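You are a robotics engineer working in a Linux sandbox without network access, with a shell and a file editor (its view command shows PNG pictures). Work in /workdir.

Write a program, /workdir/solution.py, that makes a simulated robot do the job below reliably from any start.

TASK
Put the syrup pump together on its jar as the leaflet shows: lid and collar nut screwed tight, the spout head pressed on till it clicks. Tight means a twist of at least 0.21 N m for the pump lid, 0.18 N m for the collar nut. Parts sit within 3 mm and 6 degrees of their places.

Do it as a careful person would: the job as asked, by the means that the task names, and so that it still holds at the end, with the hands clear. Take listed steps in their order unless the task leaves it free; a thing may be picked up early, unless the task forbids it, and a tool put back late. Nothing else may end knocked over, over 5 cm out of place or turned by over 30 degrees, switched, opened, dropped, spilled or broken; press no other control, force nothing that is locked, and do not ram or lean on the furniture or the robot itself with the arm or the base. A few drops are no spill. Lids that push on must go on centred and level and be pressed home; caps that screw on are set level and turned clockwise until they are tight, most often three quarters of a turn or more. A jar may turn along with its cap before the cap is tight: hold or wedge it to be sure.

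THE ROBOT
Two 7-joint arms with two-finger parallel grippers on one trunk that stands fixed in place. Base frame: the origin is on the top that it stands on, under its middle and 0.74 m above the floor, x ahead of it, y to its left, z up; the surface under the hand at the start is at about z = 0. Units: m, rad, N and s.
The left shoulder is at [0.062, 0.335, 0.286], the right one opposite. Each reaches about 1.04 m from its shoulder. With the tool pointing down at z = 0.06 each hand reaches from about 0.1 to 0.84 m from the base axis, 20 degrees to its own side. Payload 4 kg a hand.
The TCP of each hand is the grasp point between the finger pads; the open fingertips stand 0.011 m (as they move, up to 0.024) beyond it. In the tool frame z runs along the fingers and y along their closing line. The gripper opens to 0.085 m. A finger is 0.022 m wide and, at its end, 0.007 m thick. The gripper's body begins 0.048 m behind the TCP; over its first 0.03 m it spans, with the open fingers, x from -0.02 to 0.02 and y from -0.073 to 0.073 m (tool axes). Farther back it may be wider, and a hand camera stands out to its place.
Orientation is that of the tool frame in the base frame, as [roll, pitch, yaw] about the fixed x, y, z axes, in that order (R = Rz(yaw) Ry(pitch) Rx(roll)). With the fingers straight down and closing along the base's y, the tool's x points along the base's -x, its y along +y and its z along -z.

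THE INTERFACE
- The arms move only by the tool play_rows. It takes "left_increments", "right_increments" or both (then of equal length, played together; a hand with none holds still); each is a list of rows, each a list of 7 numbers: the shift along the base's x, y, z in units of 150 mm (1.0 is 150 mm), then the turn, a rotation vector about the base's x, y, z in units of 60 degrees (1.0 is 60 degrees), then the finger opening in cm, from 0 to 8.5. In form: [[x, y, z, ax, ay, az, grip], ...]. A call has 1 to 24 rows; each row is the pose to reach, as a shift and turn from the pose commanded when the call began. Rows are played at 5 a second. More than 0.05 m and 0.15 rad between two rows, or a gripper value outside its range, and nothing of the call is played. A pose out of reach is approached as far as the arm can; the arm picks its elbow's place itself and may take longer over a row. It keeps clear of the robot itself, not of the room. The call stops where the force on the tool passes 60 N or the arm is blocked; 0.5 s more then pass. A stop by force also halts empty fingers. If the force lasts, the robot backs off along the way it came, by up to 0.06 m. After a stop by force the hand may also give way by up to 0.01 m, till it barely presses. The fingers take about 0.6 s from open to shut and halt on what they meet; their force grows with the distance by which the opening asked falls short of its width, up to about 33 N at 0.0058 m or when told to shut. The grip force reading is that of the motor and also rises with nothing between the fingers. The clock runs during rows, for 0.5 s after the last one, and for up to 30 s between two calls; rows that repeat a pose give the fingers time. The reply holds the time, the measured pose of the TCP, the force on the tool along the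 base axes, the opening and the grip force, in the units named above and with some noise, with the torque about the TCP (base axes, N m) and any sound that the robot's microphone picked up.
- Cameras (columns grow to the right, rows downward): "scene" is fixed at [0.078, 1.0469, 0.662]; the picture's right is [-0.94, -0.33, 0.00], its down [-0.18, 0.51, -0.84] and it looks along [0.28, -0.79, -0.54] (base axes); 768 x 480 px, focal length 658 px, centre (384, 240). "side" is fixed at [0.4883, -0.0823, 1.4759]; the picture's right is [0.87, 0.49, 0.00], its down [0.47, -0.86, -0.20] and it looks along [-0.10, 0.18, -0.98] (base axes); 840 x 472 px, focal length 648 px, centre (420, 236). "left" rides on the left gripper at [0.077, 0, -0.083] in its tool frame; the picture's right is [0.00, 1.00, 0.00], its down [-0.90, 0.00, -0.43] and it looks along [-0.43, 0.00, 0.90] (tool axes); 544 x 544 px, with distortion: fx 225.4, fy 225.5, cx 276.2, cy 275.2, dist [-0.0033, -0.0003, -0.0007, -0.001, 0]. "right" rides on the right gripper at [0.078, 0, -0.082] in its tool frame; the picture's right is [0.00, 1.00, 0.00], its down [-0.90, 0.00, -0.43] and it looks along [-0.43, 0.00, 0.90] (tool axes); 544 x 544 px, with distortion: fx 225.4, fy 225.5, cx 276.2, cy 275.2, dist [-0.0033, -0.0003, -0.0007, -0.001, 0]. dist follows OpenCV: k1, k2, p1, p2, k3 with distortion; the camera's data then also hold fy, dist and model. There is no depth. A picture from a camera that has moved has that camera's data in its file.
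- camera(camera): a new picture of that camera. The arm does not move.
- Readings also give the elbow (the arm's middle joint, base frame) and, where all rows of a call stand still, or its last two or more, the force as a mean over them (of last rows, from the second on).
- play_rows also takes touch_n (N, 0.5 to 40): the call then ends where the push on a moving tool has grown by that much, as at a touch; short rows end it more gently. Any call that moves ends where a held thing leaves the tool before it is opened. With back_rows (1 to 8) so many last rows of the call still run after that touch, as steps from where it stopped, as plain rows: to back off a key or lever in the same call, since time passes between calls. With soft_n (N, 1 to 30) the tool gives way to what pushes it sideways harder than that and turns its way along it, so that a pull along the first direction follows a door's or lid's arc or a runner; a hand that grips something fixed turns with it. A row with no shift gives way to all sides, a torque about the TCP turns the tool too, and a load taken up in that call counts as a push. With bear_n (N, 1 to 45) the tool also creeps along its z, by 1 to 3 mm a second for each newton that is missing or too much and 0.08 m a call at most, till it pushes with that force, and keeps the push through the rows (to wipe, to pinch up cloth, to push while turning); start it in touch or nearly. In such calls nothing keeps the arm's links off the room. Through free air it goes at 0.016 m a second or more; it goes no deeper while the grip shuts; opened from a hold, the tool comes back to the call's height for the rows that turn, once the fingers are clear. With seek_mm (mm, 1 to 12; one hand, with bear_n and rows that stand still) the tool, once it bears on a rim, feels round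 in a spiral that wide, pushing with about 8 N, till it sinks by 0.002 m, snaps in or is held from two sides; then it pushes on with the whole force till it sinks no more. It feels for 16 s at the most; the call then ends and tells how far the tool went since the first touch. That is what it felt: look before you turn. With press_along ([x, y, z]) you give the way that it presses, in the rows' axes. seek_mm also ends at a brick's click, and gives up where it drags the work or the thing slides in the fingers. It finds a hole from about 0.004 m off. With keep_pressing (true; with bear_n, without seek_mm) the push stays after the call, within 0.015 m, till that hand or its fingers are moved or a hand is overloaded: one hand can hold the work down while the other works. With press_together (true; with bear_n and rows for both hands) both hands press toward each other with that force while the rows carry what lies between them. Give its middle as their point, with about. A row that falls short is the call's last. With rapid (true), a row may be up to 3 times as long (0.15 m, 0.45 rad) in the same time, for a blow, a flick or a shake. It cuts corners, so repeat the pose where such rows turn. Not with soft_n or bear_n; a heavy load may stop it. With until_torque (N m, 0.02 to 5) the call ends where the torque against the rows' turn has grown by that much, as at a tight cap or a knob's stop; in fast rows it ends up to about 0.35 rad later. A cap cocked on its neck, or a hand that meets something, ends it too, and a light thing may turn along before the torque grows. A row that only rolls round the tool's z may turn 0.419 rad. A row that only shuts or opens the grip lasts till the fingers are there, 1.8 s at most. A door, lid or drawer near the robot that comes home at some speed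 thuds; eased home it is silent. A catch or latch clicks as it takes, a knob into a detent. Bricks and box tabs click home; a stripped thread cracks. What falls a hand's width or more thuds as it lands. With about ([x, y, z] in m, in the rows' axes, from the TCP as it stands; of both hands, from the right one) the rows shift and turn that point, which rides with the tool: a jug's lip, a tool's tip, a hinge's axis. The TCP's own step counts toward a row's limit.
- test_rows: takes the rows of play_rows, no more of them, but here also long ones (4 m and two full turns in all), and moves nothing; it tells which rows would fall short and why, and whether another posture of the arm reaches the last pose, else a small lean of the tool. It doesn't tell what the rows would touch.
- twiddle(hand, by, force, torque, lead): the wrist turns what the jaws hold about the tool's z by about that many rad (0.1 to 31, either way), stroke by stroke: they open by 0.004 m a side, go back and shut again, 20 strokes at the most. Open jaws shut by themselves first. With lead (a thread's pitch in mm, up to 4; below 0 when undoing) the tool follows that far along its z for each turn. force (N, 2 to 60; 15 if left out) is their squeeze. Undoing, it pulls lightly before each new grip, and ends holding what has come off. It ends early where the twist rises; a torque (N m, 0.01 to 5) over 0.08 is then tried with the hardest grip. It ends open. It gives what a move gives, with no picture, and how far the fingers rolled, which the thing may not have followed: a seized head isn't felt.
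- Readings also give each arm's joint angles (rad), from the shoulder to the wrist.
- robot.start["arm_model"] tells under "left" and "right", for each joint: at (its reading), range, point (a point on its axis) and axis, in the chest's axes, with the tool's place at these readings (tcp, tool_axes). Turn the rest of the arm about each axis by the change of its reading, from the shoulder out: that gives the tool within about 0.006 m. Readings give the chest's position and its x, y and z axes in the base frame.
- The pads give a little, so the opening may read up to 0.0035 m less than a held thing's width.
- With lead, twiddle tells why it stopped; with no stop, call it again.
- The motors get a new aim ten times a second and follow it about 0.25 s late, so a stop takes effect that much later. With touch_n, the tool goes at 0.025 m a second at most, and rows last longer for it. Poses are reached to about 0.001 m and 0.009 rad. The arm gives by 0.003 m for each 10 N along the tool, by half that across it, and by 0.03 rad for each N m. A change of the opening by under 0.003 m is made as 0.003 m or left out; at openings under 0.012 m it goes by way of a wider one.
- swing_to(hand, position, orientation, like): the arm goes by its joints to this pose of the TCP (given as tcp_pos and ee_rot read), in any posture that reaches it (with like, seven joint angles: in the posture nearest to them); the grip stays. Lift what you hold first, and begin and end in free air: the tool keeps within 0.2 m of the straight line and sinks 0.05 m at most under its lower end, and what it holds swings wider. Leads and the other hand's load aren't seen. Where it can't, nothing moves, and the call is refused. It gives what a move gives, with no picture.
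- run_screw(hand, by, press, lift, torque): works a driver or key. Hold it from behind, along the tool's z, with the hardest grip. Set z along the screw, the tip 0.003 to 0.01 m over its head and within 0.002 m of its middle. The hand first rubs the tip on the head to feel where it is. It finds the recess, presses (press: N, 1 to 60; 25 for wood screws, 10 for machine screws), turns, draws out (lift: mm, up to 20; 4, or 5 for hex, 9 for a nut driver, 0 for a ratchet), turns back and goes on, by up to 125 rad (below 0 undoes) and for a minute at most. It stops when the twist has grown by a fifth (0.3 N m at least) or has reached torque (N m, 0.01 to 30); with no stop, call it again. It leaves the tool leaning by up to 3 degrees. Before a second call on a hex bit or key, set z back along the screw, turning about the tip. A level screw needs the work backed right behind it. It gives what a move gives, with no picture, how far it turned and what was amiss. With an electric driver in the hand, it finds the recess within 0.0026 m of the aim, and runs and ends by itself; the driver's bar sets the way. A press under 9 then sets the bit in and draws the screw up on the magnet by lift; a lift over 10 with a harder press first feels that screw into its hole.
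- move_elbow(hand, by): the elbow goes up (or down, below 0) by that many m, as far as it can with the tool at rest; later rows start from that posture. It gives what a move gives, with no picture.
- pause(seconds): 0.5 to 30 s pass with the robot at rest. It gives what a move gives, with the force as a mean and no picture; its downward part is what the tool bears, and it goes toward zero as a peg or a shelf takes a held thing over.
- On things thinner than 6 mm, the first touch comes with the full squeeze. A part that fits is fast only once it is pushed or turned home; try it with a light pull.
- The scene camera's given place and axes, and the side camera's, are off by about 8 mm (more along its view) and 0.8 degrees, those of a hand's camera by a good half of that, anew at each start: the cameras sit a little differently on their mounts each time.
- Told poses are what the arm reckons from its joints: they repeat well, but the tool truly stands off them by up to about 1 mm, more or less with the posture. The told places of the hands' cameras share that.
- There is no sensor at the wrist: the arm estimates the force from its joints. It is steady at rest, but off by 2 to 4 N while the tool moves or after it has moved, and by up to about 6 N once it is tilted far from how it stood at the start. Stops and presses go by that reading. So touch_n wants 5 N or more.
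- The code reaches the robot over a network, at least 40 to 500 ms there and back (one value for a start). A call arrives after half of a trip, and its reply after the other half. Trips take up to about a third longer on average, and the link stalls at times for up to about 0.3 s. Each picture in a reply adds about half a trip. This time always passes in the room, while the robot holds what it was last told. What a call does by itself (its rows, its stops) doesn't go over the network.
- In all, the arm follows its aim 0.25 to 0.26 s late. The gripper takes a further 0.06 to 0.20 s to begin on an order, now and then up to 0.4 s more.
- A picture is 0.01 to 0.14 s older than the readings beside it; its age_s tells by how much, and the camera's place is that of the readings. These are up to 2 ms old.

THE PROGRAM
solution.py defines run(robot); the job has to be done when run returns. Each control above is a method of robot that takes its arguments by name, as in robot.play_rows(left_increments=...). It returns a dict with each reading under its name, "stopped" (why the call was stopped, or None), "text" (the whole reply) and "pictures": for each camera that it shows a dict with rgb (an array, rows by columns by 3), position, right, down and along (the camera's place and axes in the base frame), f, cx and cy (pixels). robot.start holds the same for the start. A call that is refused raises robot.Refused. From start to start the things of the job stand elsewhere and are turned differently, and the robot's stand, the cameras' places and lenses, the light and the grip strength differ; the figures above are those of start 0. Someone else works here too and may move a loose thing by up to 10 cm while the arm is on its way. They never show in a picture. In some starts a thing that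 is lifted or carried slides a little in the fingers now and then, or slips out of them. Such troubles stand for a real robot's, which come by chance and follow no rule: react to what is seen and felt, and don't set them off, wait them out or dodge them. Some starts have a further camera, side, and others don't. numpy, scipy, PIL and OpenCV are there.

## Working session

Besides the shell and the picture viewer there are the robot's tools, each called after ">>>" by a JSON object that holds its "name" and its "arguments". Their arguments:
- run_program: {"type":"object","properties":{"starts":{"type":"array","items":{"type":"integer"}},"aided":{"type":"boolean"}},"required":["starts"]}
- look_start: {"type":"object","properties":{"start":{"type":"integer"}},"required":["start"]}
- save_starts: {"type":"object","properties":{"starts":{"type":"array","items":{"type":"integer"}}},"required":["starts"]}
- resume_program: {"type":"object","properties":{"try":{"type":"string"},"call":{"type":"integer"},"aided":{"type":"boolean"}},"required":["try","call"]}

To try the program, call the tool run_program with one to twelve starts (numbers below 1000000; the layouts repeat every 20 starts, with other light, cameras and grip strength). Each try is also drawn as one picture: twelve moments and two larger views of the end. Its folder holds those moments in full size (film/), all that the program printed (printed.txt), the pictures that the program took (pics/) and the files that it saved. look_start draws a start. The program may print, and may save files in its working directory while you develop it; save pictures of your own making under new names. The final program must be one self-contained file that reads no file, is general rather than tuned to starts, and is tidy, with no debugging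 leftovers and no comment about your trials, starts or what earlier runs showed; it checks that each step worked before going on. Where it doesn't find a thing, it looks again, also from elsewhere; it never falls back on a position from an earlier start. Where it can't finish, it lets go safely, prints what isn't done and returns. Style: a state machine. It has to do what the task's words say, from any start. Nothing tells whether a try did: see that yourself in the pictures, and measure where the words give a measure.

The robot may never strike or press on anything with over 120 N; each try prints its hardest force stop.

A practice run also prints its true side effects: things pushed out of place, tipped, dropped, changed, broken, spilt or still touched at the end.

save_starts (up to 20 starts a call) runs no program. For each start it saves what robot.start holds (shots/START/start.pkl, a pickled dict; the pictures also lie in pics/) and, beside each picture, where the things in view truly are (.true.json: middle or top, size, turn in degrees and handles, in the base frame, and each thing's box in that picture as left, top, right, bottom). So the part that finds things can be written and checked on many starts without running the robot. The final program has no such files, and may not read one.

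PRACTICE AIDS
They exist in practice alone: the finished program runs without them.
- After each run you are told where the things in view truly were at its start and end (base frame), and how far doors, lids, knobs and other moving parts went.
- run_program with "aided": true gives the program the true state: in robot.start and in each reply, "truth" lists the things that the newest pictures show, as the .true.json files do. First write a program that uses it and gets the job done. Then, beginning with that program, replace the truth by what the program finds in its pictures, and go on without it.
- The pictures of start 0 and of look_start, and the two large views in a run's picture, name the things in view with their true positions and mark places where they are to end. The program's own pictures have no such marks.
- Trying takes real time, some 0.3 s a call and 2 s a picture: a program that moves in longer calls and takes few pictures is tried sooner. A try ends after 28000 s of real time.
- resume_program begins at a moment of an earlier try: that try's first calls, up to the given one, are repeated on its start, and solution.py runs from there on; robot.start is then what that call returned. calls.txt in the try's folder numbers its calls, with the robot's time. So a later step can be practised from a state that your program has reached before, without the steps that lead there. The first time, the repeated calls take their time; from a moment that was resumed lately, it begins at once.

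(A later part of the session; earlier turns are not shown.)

```bash
cd /workdir && cat src/60_finding.py src/65_eyes.py
```

```text
# ----------------------------------------------------------------------------
# Finding things: where their colour shows in all views, which pose explains the edges there
# ----------------------------------------------------------------------------

CELL = 0.003
TOP_SIZE = np.array([1.25, 0.88])
LEVEL = np.eye(3)[:2]
LIKELY, SURE = 0.6, 0.88


def top_grid(corners, cell):
    """Points on the top between two corners."""
    x, y = np.meshgrid(*[np.arange(low, high, cell) for low, high in np.transpose(corners)], indexing="ij")
    return np.stack([x, y, np.zeros_like(x)], axis=-1)


def wood_shade(views):
    """The usual shade of the top in these views."""
    spots = top_grid([(0.03, -0.36), (0.63, 0.42)], 0.018).reshape(-1, 3)
    samples = np.vstack([look_up(view.shades(), view.project(spots[view.sees(spots)])) for view in views])
    return np.median(samples[samples[:, 0] < np.percentile(samples[:, 0], 30) + 0.12], axis=0)


def top_corners(views):
    """Two opposite corners of the top: where a rectangle of its size, either way round, covers the most wood."""
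    grid = top_grid([(-0.4, -1.1), (1.4, 1.1)], 0.005)
    spots = grid.reshape(-1, 3)
    seen = np.array([view.sees(spots) / length(spots - view.eye) ** 2 for view in views])
    wood = np.array([look_up(view.tint("wood"), view.project(spots)) for view in views])
    vote = (seen * (wood - 0.4)).sum(axis=0).reshape(grid.shape[:2])
    options = []
    for size in (TOP_SIZE, TOP_SIZE[::-1]):
        cover = ndimage.uniform_filter(vote, np.rint(size / 0.005).astype(int), mode="constant")
        middle = grid[np.unravel_index(np.argmax(cover), cover.shape)][:2]
        options.append((cover.max(), np.array([middle - size / 2, middle + size / 2])))
    return max(options, key=score_of)[1]


def likeness(thing, pose, views, screens=(), step=0.0, count=0):
    """How well edges and colour bear the thing out (about 1 where it is), and its pose, at the best shift on a level grid."""
    offsets = (np.array(list(np.ndindex(2 * count + 1, 2 * count + 1))) - count) * step @ LEVEL
    centre, total, weight = transform(pose, thing.centre), np.zeros(len(offsets)), 200 if thing is LEAFLET else 10
    for view in views:
        points, pixels, normals = view.edges(thing.shapes, pose, screens)
        skin = transform(pose, thing.skin)
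        skin = view.project(skin[view.sees(skin, screens)])
        if len(points) < 6:
            continue
        moves = (view.project(centre + offsets) - view.project(centre))[:, None]
        blur = 2.0 ** np.clip(np.rint(np.log2(0.4 * step * view.focal[0] / length(centre - view.eye) + 0.5)), -0.5, 3)
        twice = np.column_stack([normals[:, 0] ** 2 - normals[:, 1] ** 2, 2 * normals[:, 0] * normals[:, 1]])
        sparse = slice(None, None, 1 + len(points) // 150)
        score = np.sum(look_up(view.grain(blur), pixels[sparse] + moves) * twice[sparse], axis=2).mean(axis=1)
        if len(skin):
            rim = cv2.convexHull(view.project(transform(pose, thing.body)).astype(np.float32))[:, 0]
            rim = np.vstack([rim + share * (np.roll(rim, 1, axis=0) - rim) for share in (0, 0.33, 0.67)])
            halo = rim + 0.1 * (rim - rim.mean(axis=0)) + 2 * unit(rim - rim.mean(axis=0))
            tint = view.tint(thing.colour)
            score = (score + look_up(tint, skin + moves).mean(axis=1) - 0.7 * look_up(tint, halo + moves).mean(axis=1)) / 2
        total += len(points) * score
        weight += len(points)
    return total.max() / weight / thing.clarity, pose_of(offsets[np.argmax(total)]) @ pose


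def likely_spots(thing, views, world):
    """The places, best first, where a patch of the thing's colour and size shows from all sides."""
    grid = top_grid(world.top + [[0.015], [-0.015]], CELL)
    if RACK in world.poses and thing not in (JAR, LEAFLET):
        grid[(np.abs(transform(inverse(world.poses[RACK]), grid))[..., :2] < (0.11, 0.035)).all(axis=2), 2] = 0.008
    covers = [(other, pose) for other, pose in world.others(thing) if other is not RACK]
    if LID in world.stacked and thing is not JAR:
        grid[length(grid[..., :2] - world.poses[LID][:2, 3]) < LID.size, 2] = world.poses[LID][2, 3] + 0.0133
    level = grid + UP * {JAR.name: 0.11, LEAFLET.name: 0.06}.get(thing.name, min(thing.height / 2, 0.014))
    shown, seen = np.zeros(grid.shape[:2]), np.zeros(grid.shape[:2])
    for view in views:
        pixels = view.project(level).astype(np.float32)
        open_ = view.block(view.free.copy(), [transform(pose, hull) for other, pose in covers for hull in other.hulls])
        weight = np.where(grid[..., 2] > 0.05, look_up(view.free, pixels), look_up(open_, pixels)) / length(level - view.eye) ** 2
        shown += weight * cv2.remap(view.tint(thing.colour), pixels, None, cv2.INTER_LINEAR)
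        seen += weight
    share = shown / (seen + 2)
    near, wide = (ndimage.uniform_filter(share, 1 + 2 * int(factor * thing.size / CELL), mode="nearest") for factor in (0.7, 2.2))
    merit = near - 0.8 * wide
    if LEAFLET in world.poses and thing is not LEAFLET:
        merit[(np.abs(transform(inverse(world.poses[LEAFLET]), grid))[..., :2] < (0.21, 0.096)).all(axis=2)] = 0
    while merit.max() > 0.04:
        peak = np.unravel_index(np.argmax(merit), merit.shape)
        labels = ndimage.label((merit > 0.5 * merit[peak]) & (length(grid - grid[peak]) < 5 * thing.size))[0]
        patch = labels == labels[peak]
        yield np.r_[grid[patch].mean(axis=0)[:2], grid[peak][2]]
        merit[ndimage.distance_transform_edt(~patch) * CELL < 0.7 * thing.size] = 0


def nearest(views, point, screens=()):
    """The five views nearest to the point; those that show it come first."""
    return sorted(views, key=lambda view: length(view.eye - point) + (not view.sees(point[None], screens)[0]))[:5]


def settle(thing, pose, views, screens, sway):
    """Fit a resting thing that may be off by about sway; a flat foot stays flat. Gives likeness and pose."""
    flat = abs(pose[2, 2]) > 0.999
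    ways = freedom([*sway * LEVEL, UP * (0.0003 if flat else 0.003)], [*LEVEL * (0.0003 if flat else 0.08), UP * 0.15])
    reach = int(np.clip(sway / 0.004, 3, 10))
    return likeness(thing, fit(thing.shapes, pose, views, ways, None, screens, (reach, reach, 3, 2, 2))[0], views, screens)


def examine(thing, spot, views, screens):
    """The likeness and pose of the thing near a spot, whichever way it lies."""
    views = nearest(views, spot + UP * min(thing.height / 2, 0.1), screens)
    step, trials = max(0.0015, thing.size / 5), []
    for rest in thing.rests + thing.leans:
        spread = np.sqrt(np.mean(length(transform(rest, thing.cloud - thing.centre)[:, :2]) ** 2))
        count = 1 if thing.round and abs(rest[2, 2]) > 0.999 else int(np.clip(np.pi * spread / step, 8, 40))
        sweep = [likeness(thing, thing.resting(turn(z=2 * np.pi * i / count) @ rest, spot), views[:3], (), step, 6)
                 for i in range(count)]
        trials += sorted(sweep, key=score_of, reverse=True)[:3]
    best = max(trials, key=score_of)[0]
    finds = [settle(thing, pose, views, screens, 3 * step) for score, pose in trials if score > 0.7 * best]
    return max(finds, key=lambda find: find[0] + 0.03 * (find[1][2, 2] > 0.999), default=(0, None))


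def windings(thing):
    """The turns about its own axis in which to try a thing; which way the spring's coils begin is not kept."""
    return np.arange(4 if thing is SPRING else 1) * np.pi / 2


def refind(thing, pose, views, screens, span=0.008):
    """The likeness and pose of a thing that should be within about span of the given pose."""
    views = nearest(views, transform(pose, thing.centre))
    guesses = [pose] + [likeness(thing, pose @ turn(z=angle), views, screens, span / 8, 8)[1] for angle in windings(thing)]
    score, found = max((settle(thing, guess, views, screens, span / 2) for guess in guesses), key=score_of)
    return score, found @ turn(z=yaw_of(inverse(found) @ pose) if thing is SPRING else 0)


def fit_held(part, view, inside):
    """Where the part sits in the tool's frame: as expected, unless the view shows that it slid or tipped."""
    x, y, z = view.tool[:3, :3].T
    expected, pivot = view.tool @ inside, transform(view.tool, (0, 0, 0.012))

    def attempt(drop, tip, looseness):
        ways = freedom([0.0007 * x, 0.0003 * y, 0.0007 * z, 0.003 * looseness * UP],
                       [0.003 * x, 0.04 * looseness * y, 0.003 * z, 0.03 * expected[:3, 2]])
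        guess = pose_of(pivot - UP * drop) @ turn(*tip * y) @ pose_of(-pivot) @ expected
        pose, match = fit(part.shapes, guess, [view], ways, pivot, (), (5, 4, 3, 2, 2))
        rise, tipped = (transform(pose @ inverse(expected), pivot) - pivot)[2], lean_of(inverse(expected) @ pose)
        return match - 0.04 * (looseness == 1) - max(50 * rise, -5 * rise) - 0.9 * tipped, pose

    slid = [attempt(drop, tip, 1) for drop in (0, 0.003, 0.006, 0.009, 0.013) for tip in (0, 0.12, -0.12)]
    return inverse(view.tool) @ max([attempt(0, 0, 0.15), *slid], key=score_of)[1]


def bore_contrast(view, jar):
    """How much lighter the middle of the barrel's floor is than its rim, seen straight down the bore.

    The floor is dark; the ball lights up its middle, and the spring then its rim too.
    """
    offsets = 0.0007 * (np.array(list(np.ndindex(5, 5))) - 2) @ LEVEL
    rings = [transform(jar, offsets[:, None] + circle(*ring, 24)[0]) for ring in ((0.0053, 0.091), (0.0092, 0.088))]
    middle, rim = np.median(look_up(view.shades()[..., 2], view.project(np.array(rings))), axis=2)
    return (middle - rim)[np.argmin(rim)]


def label_bearing(views, jar):
    """The direction that the jar's dark label faces, or None as long as no end of it has been seen well."""
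    out, votes = heading(np.arange(360) * DEGREE), np.zeros(360)
    for view in views:
        facing, light = np.sum(unit((view.eye - jar[:3, 3] - out * JAR.size)[:, :2]) * out[:, :2], axis=1), []
        for height in (0.027, 0.040, 0.079, 0.092):
            points = jar[:3, 3] + out * JAR.size + UP * height
            pixels = view.project(points)[None].astype(np.float32)
            seen = view.sees(points, [(LID, jar @ shift(z=LID.seat))]) & (facing > 0.3)
            light.append(np.where(seen, cv2.remap(view.shades()[..., 2], pixels, None, cv2.INTER_LINEAR)[0], np.nan))
        darker = np.fmax(*np.clip([light[0] - light[1], light[3] - light[2]], 0, 0.7))
        votes += np.nan_to_num(darker / 0.35 - 1) * facing
    cover = ndimage.uniform_filter1d(votes, 103, mode="wrap") * 103
    best = np.argmax(cover)
    distinct = cover[best] - max(cover[best - 8], cover[(best + 8) % 360])
    return best * DEGREE if cover[best] > 8 and distinct > 3 else None


class Eyes:
    """Takes views with the hand cameras and keeps the world up to date with them."""

    def __init__(self, rig, world):
        self.rig, self.world = rig, world
        self.first = rig.robot.start["pictures"]
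        self.told = {arm: inverse(arm.pose) @ camera_pose(self.first[arm.name]) for arm in rig.arms}
        self.mounts, self.woods = {}, {}
        self.misses = []

    def shoot(self, arm):
        """A picture, with the tool's pose and the bodies that cover the robot in it."""
        picture = self.rig.picture(arm)
        tool = camera_pose(picture) @ inverse(self.told[arm])
        covers = [transform(tool, hull) for hull in gripper_hulls(arm.opening)]
        covers += [post.hull() for post in self.world.posts]
        for each in self.rig.arms:
            centres, radii = each.outline(each.joints[None])
            spheres = list(zip(centres[0], radii))
            covers += [centre + 0.85 * radius * SPHERE for centre, radius in spheres[:9 if each is arm else None]]
        return picture, tool, covers

    def develop(self, arm, shots):
        """Views from shots; the first ones of a camera also show where it sits and how it renders the wood."""
        if arm not in self.mounts:
            self.mounts[arm] = find_mount([self.first[arm.name]] + [shot[0] for shot in shots], self.told[arm])[0]
        views = []
        for picture, tool, covers in shots:
            view = View(picture, tool @ self.mounts[arm])
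            view.block(view.free, covers)
            views.append(view)
        if arm not in self.woods:
            self.woods[arm] = wood_shade(views)
        for view, (_, tool, _) in zip(views, shots):
            view.wood, view.tool = self.woods[arm], tool
        return views

    def look(self, arm):
        return self.develop(arm, [self.shoot(arm)])[0]

    def sights(self, arm, tools, thing, held=()):
        """For each tool pose, how many points on the thing's edges the camera would see from there."""
        view = View(self.first[arm.name], self.mounts[arm])
        view.block(view.free, gripper_hulls(arm.order or arm.opening))
        model, pose = self.model(thing), self.world.poses[thing]

        def sight(tool):
            screens = [(other, inverse(tool) @ place) for other, place in self.world.others(thing)]
            return len(view.edges(model.shapes, inverse(tool) @ pose, [*screens, *held])[0])
        return np.array([sight(tool) for tool in tools])

    def model(self, thing):
        return self.world.pump() if thing is JAR else thing

    def refind(self, thing, views):
        pose = self.world.poses[thing]
        return refind(self.model(thing), shift(z=-pose[2, 3] * (thing is JAR)) @ pose, views, self.world.others(thing))

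    def is_there(self, thing, pose, views):
        """Whether the thing shows at that pose in the latest view that has much of it in sight."""
        model, screens = self.model(thing), self.world.others(thing)
        counts = [len(view.edges(model.shapes, pose, screens)[0]) for view in views]
        latest = [view for view, count in zip(views, counts) if count >= 0.4 * max(counts)][-1:]
        if thing is JAR:
            return fit(model.shapes, pose, latest, freedom(0.0003 * np.eye(3)), None, screens, (2,))[1] > 0.24
        return likeness(model, pose, latest, screens)[0] > 0.8 * LIKELY

    def lies_otherwise(self, part, views):
        """Whether a close look shows a loose part in another attitude than was thought; if so, that is noted."""
        pose, screens = self.world.poses[part], self.world.others(part)
        spot = np.r_[transform(pose, part.centre)[:2], max(0, transform(pose, part.corners)[:, 2].min())]
        score, other = examine(part, spot, views, screens)
        if part is BALL or score < likeness(part, pose, views, screens)[0] + 0.03:
            return False
        turned = length(gap(pose, other)[1]) if part is SPOUT else length(other[:3, 2] - pose[:3, 2])
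        if turned > 0.25:
            self.world.put(part, other)
        return turned > 0.25

    def find_on_pump(self, part, height, views):
        """The likeness of a part on the pump and its pose in the jar's frame: at the expected height, or higher."""
        jar, screens = self.world.poses[JAR], self.world.others(part)

        def tints(pose):
            skin = transform(pose, part.skin)
            shown = [look_up(view.tint(part.colour), view.project(skin[view.sees(skin, screens)])) for view in views]
            return np.concatenate([[0], *shown])

        spins = [jar @ shift(z=height) @ turn(z=spin * DEGREE) for spin in range(0, 360 if part is SPOUT else 1, 3)]
        guess = spins[np.argmax(ndimage.gaussian_filter1d([np.sum(tints(pose) - 0.5) for pose in spins], 1, mode="wrap"))]
        ways = freedom([*0.0007 * LEVEL, 0.002 * UP], [*0.03 * LEVEL, 0.06 * UP])
        finds = []
        for rise in (0, 0.004, 0.008, 0.013, 0.02, 0.03, 0.045, 0.06):
            pose, match = fit(part.shapes, guess @ shift(z=rise), views, ways, None, screens, (4, 4, 3, 2, 2))
            vivid = 0.7 * (tints(pose).mean() - 0.45) if part.colour in ("blue", "yellow", "red") else 0
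            finds.append((1.6 * match + vivid - 0.15 * (rise > 0), inverse(jar) @ pose))
        return max(finds, key=score_of)

    def discount(self, thing, find):
        """A find counts for less each time that a closer look did not bear it out."""
        score, pose = find
        missed = sum(other is thing and length(place[:3, 3] - pose[:3, 3]) < 0.015 for other, place in self.misses) if score else 0
        return score - 0.12 * missed, pose

    def finds(self, thing, views):
        """The likeness and pose of the thing wherever it may be, the likeliest places first."""
        world, screens = self.world, self.world.others(thing)
        if thing in world.poses:
            yield self.refind(thing, views)
        if thing is PLUNGER and RACK in world.poses:
            score, pose = refind(thing, world.poses[RACK] @ RACK_SOCKET, views, screens, 0.002)
            yield 1.3 * score, pose
        if JAR in world.poses and world.stacked.keys() | {thing} == set(STEPS[:len(world.stacked) + 1]) and thing not in IN_BORE:
            score, place = self.find_on_pump(thing, thing.landing, nearest(views, world.poses[JAR][:3, 3] + UP * thing.landing))
            yield score, world.poses[JAR] @ place
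        spots = list(islice(likely_spots(thing, views, world), 5))
        if thing is LEAFLET:
            spots[1:1] = [spot + 0.12 * heading(angle) for spot in spots[:1] for angle in np.arange(4) * np.pi / 2]
        for spot in spots:
            score, pose = examine(self.model(thing), spot, views, screens)
            if thing is LEAFLET and score > LIKELY / 2:
                score, pose = refind(thing, pose, views, screens, 0.09)
            if score and world.has_room_for(thing, pose):
                yield score, pose

    def update(self, views, keep=False):
        """Search for what is not known; unless told to keep it, see that the rest is still in its place."""
        world = self.world
        if world.top is None:
            world.top = top_corners(views)
        for thing in THINGS:
            if thing in world.stacked or keep and thing in world.poses:
                continue
            score, pose = 0, None
            for find in self.finds(thing, views):
                score, pose = max((score, pose), self.discount(thing, find), key=score_of)
                if score > SURE and thing is not LEAFLET:
                    break
            if score > LIKELY:
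                world.put(thing, pose)
            elif thing not in (RACK, LEAFLET):
                world.take(thing)
        if LEAFLET in world.poses:
            world.place_wall()
```

```bash
cd /workdir && cat src/80_job.py
```

```text
# ----------------------------------------------------------------------------
# The job: each state is a method that does one step, checks it and returns the next state
# ----------------------------------------------------------------------------

SURVEY_STATIONS = [(0.36, 0.22), (0.33, 0.20), (0.38, 0.24), (0.30, 0.20)]
SURVEY_HEIGHT = 0.36
MAX_SETBACKS, MAX_PLANS, MAX_SEARCHES = 8, 20, 3
LIGHT_TWIST, FIRM_TWIST = dict(bear_n=10, until_torque=0.42), dict(bear_n=16, until_torque=0.62)
BALL_CONTRAST = 0.53


class Job:
    """plan is the move in hand, and inside the pose of the held part in the tool's frame."""

    def __init__(self, robot):
        self.rig = Rig(robot)
        self.world = World(self.rig.arms)
        self.planner = Planner(self.rig, self.world)
        self.chooser = Chooser(self.planner)
        self.eyes = Eyes(self.rig, self.world)
        self.done, self.driven, self.counts, self.turned = [], set(), Counter(), Counter()
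        self.plan, self.inside, self.label_read = None, None, False

    def run(self):
        state = self.survey
        while state:
            try:
                state = state()
            except Setback as setback:
                print(f"{state.__name__}: {setback}")
                state = self.recover if self.count("setbacks") <= MAX_SETBACKS else self.finish

    @property
    def part(self):
        """The part whose turn it is."""
        return STEPS[min(len(self.done), len(STEPS) - 1)]

    def count(self, what):
        """Count one more of something for the present step, and give the sum."""
        self.counts[what, self.part] += 1
        return self.counts[what, self.part]

    # ---- Looking round

    def survey(self):
        """Look at the whole top with both hands, each turned four ways."""
        views, first = [], self.world.top is None
        for arm in reversed(self.rig.arms):
            side, shots = np.sign(arm.base[1]), []
            unwind = -np.sign(arm.joints[6] * arm.axes[6, 2])
            arm.order = FULL_OPENING
            for quarter, (x, y) in enumerate(SURVEY_STATIONS):
                station = shift(x, side * y, SURVEY_HEIGHT) @ turn(z=unwind * quarter * np.pi / 2) @ POINT_DOWN
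                try:
                    self.planner.try_in_turn([(arm, station)], tidy=not first)
                except NoWay:
                    continue
                shots.append(self.eyes.shoot(arm))
            views += self.eyes.develop(arm, shots or [self.eyes.shoot(arm)])
        self.eyes.update(views)
        self.label_read = False
        if first and any(thing not in self.world.poses for thing in THINGS):
            return self.search
        loose = self.part in self.world.poses and self.part not in self.world.stacked
        return self.check if loose and self.on_axis(self.world.poses[self.part]) else self.choose

    def search(self):
        """Look for what is missing from closer by, all over the top."""
        round_ = self.count("searches")
        if round_ > MAX_SEARCHES:
            return self.finish
        views = []
        for spot in top_grid(self.world.top + [(0.14 + 0.06 * round_, 0.06 + 0.06 * round_), (-0.1, -0.05)], 0.27).reshape(-1, 3):
            yaws = SPINS[::3]
            poses = np.array([pose_of(spot + UP * height) @ turn(z=yaw) @ POINT_DOWN for height in (0.31, 0.37) for yaw in yaws])
            try:
                arm = self.planner.visit(self.rig.arms, poses, np.tile(np.cos(yaws - 2.4 * (round_ + len(views))), 2))
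            except NoWay:
                continue
            views.append(self.eyes.look(arm))
        self.eyes.update(views, keep=True)
        return self.choose

    def read_label(self):
        """The spout is to point a quarter turn from the jar's label, so look at the jar from all round."""
        jar, views = self.world.poses[JAR], []
        for arm in self.rig.arms:
            arm.order = FULL_OPENING
        for bearing in np.array([0, 4, 2, 6, 1, 5, 3, 7]) * np.pi / 4:
            choices = [(bearing + aside, distance, height) for aside in (0, 0.3, -0.3)
                       for distance, height in ((0.17, 0.245), (0.12, 0.25), (0.23, 0.28))]
            poses = np.array([pose_of(jar[:3, 3] + heading(angle) * distance + UP * height) @ turn(z=angle + np.pi) @ POINT_DOWN
                              for angle, distance, height in choices])
            try:
                arm = self.planner.visit(self.rig.arms, poses, [abs(angle - bearing) + 5 * height for angle, _, height in choices])
            except NoWay:
                continue
            views.append(self.eyes.look(arm))
            self.confirm(JAR, views[-1:])
            facing = label_bearing(views, self.world.poses[JAR])
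            if facing is not None:
                self.world.put(JAR, pose_of(self.world.poses[JAR][:3, 3]) @ turn(z=facing + np.pi / 2))
                break
        else:
            print("the jar's label could not be seen, so the spout may point another way than in the leaflet")
        self.label_read = True
        return self.choose

    def confirm(self, thing, views):
        """Refit a thing that should be in view, and give how far that moved it."""
        before = self.world.poses[thing]
        pose = self.eyes.refind(thing, views)[1]
        if not self.eyes.is_there(thing, pose, views):
            self.eyes.misses.append((thing, before))
            raise Setback(f"the {thing.name} is not where it was")
        self.world.put(thing, pose)
        return length(transform(pose, thing.corners) - transform(before, thing.corners)).max()

    # ---- Taking a part

    def choose(self):
        """Decide what to take next, with which hand and by which hold."""
        part = self.part
        if len(self.done) == len(STEPS) or self.count("plans") > MAX_PLANS:
            return self.finish
        if JAR not in self.world.poses or part not in self.world.poses:
            return self.search
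        if part is SPOUT and not self.label_read:
            return self.read_label
        if part in self.world.stacked and (part in self.driven or part not in DRIVEN):
            return self.check
        plan = self.chooser.to_drive(part) if part in self.world.stacked else self.chooser.to_build(part)
        if plan is None:
            self.eyes.misses.append((part, self.world.poses[part]))
            raise Setback(f"no hand can take the {part.name} as it lies")
        self.plan = plan
        return self.approach

    @property
    def grasp(self):
        """The tool pose of the planned hold."""
        return self.world.poses[self.plan.part] @ self.plan.hold.pose

    def approach(self):
        """Bring the hand over the part, and go on only if two looks agree on where it is."""
        _, part, arm, hold, target, _ = self.plan
        thing, grasp = JAR if part in self.world.stacked else part, self.grasp
        later = [] if target is None else [shift(z=rise) @ target @ hold.pose for rise in (0, 0.12)]
        arm.order = hold.width + PLAY
        hovers = [grasp @ shift(x, y, -0.07) for x, y in ((-0.035, 0), (-0.02, 0.03), (-0.02, -0.03), (0, 0))]
        hovers = [hover for hover in hovers
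                  if self.planner.hand_clearance(between(grasp @ BACK_OFF, hover, 3), arm.order).min() > 0.012]
        hovers = [*[hovers[i] for i in np.argsort(-self.eyes.sights(arm, hovers, thing))[:2]], grasp @ BACK_OFF]
        try:
            self.planner.park(self.rig.other(arm), [grasp, *later])
            self.planner.try_in_turn([(arm, hover) for hover in hovers], then=[grasp @ BACK_OFF, grasp])
        except NoWay:
            self.chooser.shunned.append((arm, grasp))
            return self.choose
        views = [self.eyes.look(arm)]
        if self.confirm(thing, views) > 0.005 or thing is part and self.eyes.lies_otherwise(part, views):
            return self.choose
        self.rig.insist(self.rig.glide(arm, self.grasp @ BACK_OFF, self.grasp @ shift(z=-0.035)))
        views.append(self.eyes.look(arm))
        if self.confirm(thing, views) > 0.0025 or self.planner.hand_clearance(self.grasp[None], arm.order)[0] < -0.001:
            return self.choose
        return self.grip

    def grip(self):
        """Feel the way in, shut the fingers and check the width."""
        _, part, arm, hold, target, _ = self.plan
        self.rig.insist(self.rig.glide(arm, self.grasp @ shift(z=-0.03)))
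        self.rig.glide(arm, self.grasp, step=0.005, touch_n=10)
        arrived = length(gap(arm.pose, self.grasp)[0]) < 0.003
        if arrived:
            self.rig.set_fingers(arm, 0)
        if not (arrived and self.holding()):
            self.chooser.shunned.append((arm, self.grasp))
            self.let_go()
            raise Setback(f"the fingers did not get hold of the {part.name}")
        if target is None:
            return self.press if part is SPOUT else self.screw
        self.world.take(part)
        self.take_up(inverse(hold.pose))
        return self.lift

    def holding(self):
        return -0.005 < self.plan.arm.opening - self.plan.hold.width < 0.003

    def take_up(self, inside):
        """Note where the held part sits in the tool's frame."""
        points = transform(inside, self.plan.part.cloud[::2])
        self.inside, self.plan.arm.load = inside, np.column_stack([points, np.full(len(points), 0.003)])

    def look_at_load(self):
        """Take a view, and see that the part is still in the fingers and how it sits there."""
        view = self.eyes.look(self.plan.arm)
        if not self.holding():
            raise Setback(f"the {self.plan.part.name} slipped out of the fingers")
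        if self.plan.part not in IN_BORE:
            self.take_up(fit_held(self.plan.part, view, self.inside))
        view.block(view.free, [transform(view.tool @ self.inside, hull) for hull in self.plan.part.hulls])
        return view

    def lift(self):
        """Lift the part clear of where it lay."""
        arm = self.plan.arm
        rise = max(0.02, self.over_pump() - self.foot_height()) if self.on_axis(arm.pose @ self.inside) else 0.02
        self.rig.insist(self.rig.glide(arm, shift(z=rise) @ arm.aim))
        return self.align if self.plan.final else self.set_down

    def on_axis(self, pose, within=0.015):
        return JAR in self.world.poses and length((pose - self.world.poses[JAR])[:2, 3]) < within

    def over_pump(self):
        return self.world.pump().height + 0.012

    def set_down(self):
        """Put the part down in the open."""
        _, part, arm, _, target, _ = self.plan
        down = target @ inverse(self.inside)
        self.planner.park(self.rig.other(arm), [down])
        self.planner.travel(arm, shift(z=0.03) @ down, then=[down, down @ BACK_OFF])
        self.look_at_load()
        self.rig.insist(self.rig.glide(arm, shift(z=0.02) @ target @ inverse(self.inside)))
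        self.lower(shift(z=-0.003) @ target @ inverse(self.inside))
        self.world.put(part, target)
        self.let_go()
        if part.stays(target):
            return self.choose
        away = between(arm.aim, arm.aim @ shift(z=-0.09), 9)
        blocked = self.planner.hand_clearance(away, arm.order, skip=[part]) < 0.005
        self.rig.play(arm, away[:max(1, np.argmax(np.r_[blocked, True]))])
        return self.survey

    # ---- Building it in

    def tool_for(self, height):
        """The tool pose that holds the part upright on the pump's axis, with its foot at that height."""
        jar, part = self.world.poses[JAR], self.plan.part
        spin = 0.0 if part is SPOUT else yaw_of(self.plan.target @ self.plan.hold.pose @ self.inside) - yaw_of(jar)
        return jar @ shift(z=height) @ turn(z=spin) @ inverse(self.inside)

    def align(self):
        """Measure the pump and the held part with the same camera, and bring the part over its place."""
        _, part, arm, _, _, _ = self.plan
        if self.count("plans") > MAX_PLANS:
            return self.finish
        over, low = self.tool_for(self.over_pump()), self.tool_for(part.release)
        self.planner.park(self.rig.other(arm), [over, low])
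        beside = [moved(over, heading(angle) * distance + UP * 0.015) for angle in SPINS[::3] for distance in (0.05, 0.11, 0.18)]
        stands = np.array([over, *[pose for pose in beside
                                   if self.planner.hand_clearance(between(over, pose, 4), arm.opening, arm.load).min() > 0.006]])
        costs = (length((stands - arm.aim)[:, :2, 3]) + 2 * length((stands - over)[:, :2, 3])
                 + 0.005 * np.maximum(0, 150 - self.eyes.sights(arm, stands, JAR, [(part, self.inside)])))
        self.planner.try_in_turn([(arm, pose) for pose in [*stands[np.argsort(costs)[:3]], over]], then=[over, low, low @ BACK_OFF])
        views = [self.look_at_load()]
        if self.confirm(JAR, views) > 0.008:
            return self.align
        if not self.on_axis(arm.pose @ self.inside, 0.04):
            self.rig.insist(self.rig.glide(arm, self.tool_for(self.over_pump())))
            views.append(self.look_at_load())
            if self.confirm(JAR, views) > 0.005:
                return self.align
        self.rig.insist(self.rig.glide(arm, self.tool_for(self.over_pump() - 0.005)))
        return self.insert

    def lower(self, goal):
        """Feel the way down to the goal, as far as the fingers stay clear."""
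        arm = self.plan.arm
        path = between(arm.aim, goal, 80)
        blocked = self.planner.hand_clearance(path, arm.opening + 0.004) < 0.0005
        self.rig.glide(arm, path[max(0, np.argmax(np.r_[blocked, True]) - 1)], step=0.004, touch_n=8)
        if not self.holding():
            raise Setback(f"the {self.plan.part.name} slipped out of the fingers")

    def foot_height(self):
        return (self.plan.arm.pose @ self.inside)[2, 3]

    def insert(self):
        """Lower the part into its place; if it stands too high, feel round for the way in, or measure again."""
        _, part, arm, _, _, _ = self.plan
        highest = part.release + 0.001
        self.lower(self.tool_for(part.landing - 0.003))
        if self.foot_height() > highest:
            self.lower(self.tool_for(part.landing - 0.003))
        if self.foot_height() > highest:
            reply = self.rig.stay(arm, 3, bear_n=8, seek_mm=4, press_along=[0, 0, -1])
            highest += 0.003 * ("two sides" in (reply["stopped"] or ""))
            self.lower(shift(z=part.landing - 0.003 - self.foot_height()) @ arm.aim)
        if self.foot_height() <= highest:
            self.world.stack(part, shift(z=part.landing))
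            self.inside, arm.load = None, NO_LOAD
            return self.press if part is SPOUT else self.release
        print(f"insert: the {part.name} stands {1000 * (self.foot_height() - part.landing):.0f} mm high")
        self.rig.insist(self.rig.glide(arm, shift(z=self.over_pump() - self.foot_height()) @ arm.aim))
        if self.count("jams") % 2 == 0:
            raise Setback(f"the {part.name} does not go into its place")
        return self.align

    def press(self):
        """Turn the spout head true if it is not, and press it on, harder and harder, till it clicks."""
        arm, jar, askew = self.plan.arm, self.world.poses[JAR], yaw_of(self.world.stacked[SPOUT])
        if abs(askew) > DEGREE:
            self.rig.glide(arm, jar @ turn(z=-askew) @ inverse(jar) @ arm.aim, until_torque=0.42)
        for force in (15, 25, 35, 45, 45):
            if "snap" in self.rig.stay(arm, 6, bear_n=force, press_along=[0, 0, -1])["text"]:
                break
        self.driven.add(SPOUT)
        return self.release

    def release(self):
        self.let_go()
        return self.check

    def let_go(self):
        """Open the fingers and draw the hand back along them."""
        arm = self.plan.arm
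        self.rig.glide(arm, arm.pose)
        self.rig.set_fingers(arm, self.plan.hold.width + PLAY)
        self.inside, arm.load = None, NO_LOAD
        self.rig.glide(arm, arm.aim @ BACK_OFF)

    def screw(self):
        """Turn the part clockwise, stroke by stroke, till it stops and a firmer twist from a fresh grip stops too."""
        _, part, arm, _, _, _ = self.plan
        stops, free, limit = 0, part.thread - 0.7, max(part.thread, self.turned[part]) + np.pi
        while stops < 2:
            if self.turned[part] > limit or self.count("strokes") > 80:
                raise Setback(f"the {part.name} does not get tight")
            if self.free_roll(1) + self.free_roll(-1) < 0.5:
                self.chooser.shunned.append((arm, arm.pose))
                raise Setback(f"the {arm.name} arm has no room to turn the {part.name}")
            careful = stops or self.turned[part] > free - 0.1
            angle = min(self.free_roll(1), 0.5 if careful else free - self.turned[part])
            stopped = angle > 0.05 and self.twist(angle, 0.022 if careful else ROW_TURN, FIRM_TWIST if stops else LIGHT_TWIST)
            stops = stops + 1 if stopped else 0
            if stops == 1 or stops == 0 and self.free_roll(1) < 0.3:
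                self.regrip(min(self.free_roll(-1), max(0.7, part.thread + 0.7 - self.turned[part] - self.free_roll(1))))
        self.driven.add(part)
        return self.release

    def free_roll(self, sense):
        """How far the hand can roll about its own axis, clockwise (1) or back (-1)."""
        arm, planner = self.plan.arm, self.planner
        path = np.array([arm.aim @ turn(z=sense * ROW_TURN * row) for row in range(1, ROWS_PER_CALL + 1)])
        joints = planner.follow(arm, arm.joints[None], path[None])[0][0]
        good = ((arm.slack(joints) > min(0.2, arm.slack(arm.joints) - 0.02))
                & (planner.arm_clearance(arm, joints) > min(0.03, planner.arm_clearance(arm, arm.joints[None])[0] - 0.003))
                & (planner.hand_clearance(path, self.plan.hold.width + PLAY, skip=[JAR, *self.world.stacked]) > 0.008))
        return ROW_TURN * np.argmin(np.r_[good, False])

    def twist(self, angle, step, effort):
        """One stroke, pressing down so that the jar stays; tells whether the torque stopped it.

        The hand circles the pump's axis as it turns, which tells where that is.
        """
        arm, jar = self.plan.arm, self.world.poses[JAR]
        start, rows = arm.pose, int(np.ceil(angle / step - 1e-6))
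        _, reply = self.rig.play(arm, [arm.aim @ turn(z=angle * row / rows) for row in range(1, rows + 1)], **effort)
        self.world.put(JAR, moved(jar, ((start + arm.pose) / 2 - jar)[:3, 3] * (1, 1, 0)))
        self.turned[self.plan.part] += wrap(yaw_of(start) - yaw_of(arm.pose) - 2) + 2
        return "torque" in (reply["stopped"] or "")

    def regrip(self, back):
        """Open, roll back round the pump's axis and grip again."""
        _, part, arm, hold, _, _ = self.plan
        self.rig.glide(arm, arm.pose)
        self.rig.set_fingers(arm, hold.width + PLAY)
        foot = np.interp(self.turned[part], (0, part.thread), (part.landing, part.seat))
        start = self.world.poses[JAR] @ shift(z=foot) @ hold.pose
        start = start @ turn(z=wrap(yaw_of(start) - yaw_of(arm.aim)))
        self.rig.insist(self.rig.glide(arm, start, start @ turn(z=-back / 2), start @ turn(z=-back)))
        self.rig.set_fingers(arm, 0)
        if not self.holding():
            raise Setback(f"the fingers did not shut on the {part.name}")

    def check(self):
        """See that the part sits where it should; if it does not, it is to be driven home or put in anew."""
        part, views = self.part, []
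        height = part.seat if part in self.driven else part.landing
        self.world.stack(part, shift(z=height))
        if part in IN_BORE:
            return self.check_bore
        for attempt in range(3):
            at_hand = attempt == 0 and self.plan and self.on_axis(self.plan.arm.pose, 0.09)
            views.append(self.eyes.look(self.plan.arm) if at_hand else self.look_at_pump(2.1 * attempt))
            self.confirm(JAR, views)
            score, place = self.eyes.find_on_pump(part, height, views)
            offset, rotation = gap(shift(z=np.clip(place[2, 3], height - 0.002, height)), place)
            if score > LIKELY and length(offset) < 0.003 and length(rotation[:3 if part is SPOUT else 2]) < 4 * DEGREE:
                if part in self.driven or part not in DRIVEN:
                    self.done.append(part)
                return self.choose
        print(f"check: the {part.name} is not in its place")
        if score > LIKELY and (part in self.driven or self.turned[part]):
            self.driven.discard(part)
            self.world.stack(part, shift(z=place[2, 3]) @ turn(z=yaw_of(place)))
            return self.choose
        self.driven.discard(part)
        self.world.take(part)
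        if score < LIKELY:
            return self.survey
        self.world.put(part, self.world.poses[JAR] @ place)
        return self.choose

    def check_bore(self):
        """Look straight down the barrel to see that the ball, or the spring round it, lies on its floor."""
        part = self.part
        for attempt in range(2):
            view = self.look_at_pump(np.pi * attempt, down_the_bore=True)
            self.confirm(JAR, [view])
            if (bore_contrast(view, self.world.poses[JAR]) > BALL_CONTRAST) == (part is BALL):
                self.done.append(part)
                return self.choose
        print(f"check: the {part.name} is not in the barrel")
        self.world.take(part)
        return self.survey

    def look_at_pump(self, bearing, down_the_bore=False):
        """A view from above the pump, with the hand over it or else the camera, and turned to a bearing if one is given."""
        arms = [self.plan.arm] if self.plan else self.rig.arms
        top = self.world.poses[JAR] @ shift(z=self.world.pump().height + 0.05)
        aside = shift(*-self.eyes.mounts[arms[0]][:2, 3], 0.02) if down_the_bore else np.eye(4)
        poses = np.array([top @ turn(z=spin) @ POINT_DOWN @ aside for spin in SPINS[::2]])
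        return self.eyes.look(self.planner.visit(arms, poses, np.cos(SPINS[::2] - bearing) * (bearing > 0)))

    # ---- When things go wrong

    def recover(self):
        """Set down what is still held, draw the hand back and take a fresh look."""
        held = self.inside is not None and self.holding()
        if held and self.count("set-downs") < 4:
            plan = self.chooser.to_set_down(self.plan, self.inside)
            if plan:
                self.plan = plan
                self.set_down()
        fell_in = self.inside is not None and self.plan.part in IN_BORE and self.on_axis(self.plan.arm.pose, 0.04)
        self.empty_hand()
        return self.check if fell_in else self.survey

    def empty_hand(self):
        """Let go, but of a carried part only once it is as low as it will go."""
        if self.inside is not None and self.holding():
            self.lower(shift(z=-0.5) @ self.plan.arm.aim)
        if self.plan and self.plan.arm.order == 0:
            self.let_go()

    def finish(self):
        """Take the hands clear and say what, if anything, is not done."""
        for step in (self.empty_hand, *[partial(self.planner.park, arm) for arm in self.rig.arms]):
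            try:
                step()
            except Setback as setback:
                print(f"finish: {setback}")
        missing = [part.name for part in STEPS if part not in self.done]
        print("not done: " + ", ".join(missing) if missing else "the pump is put together")
        return None


def run(robot):
    Job(robot).run()
```

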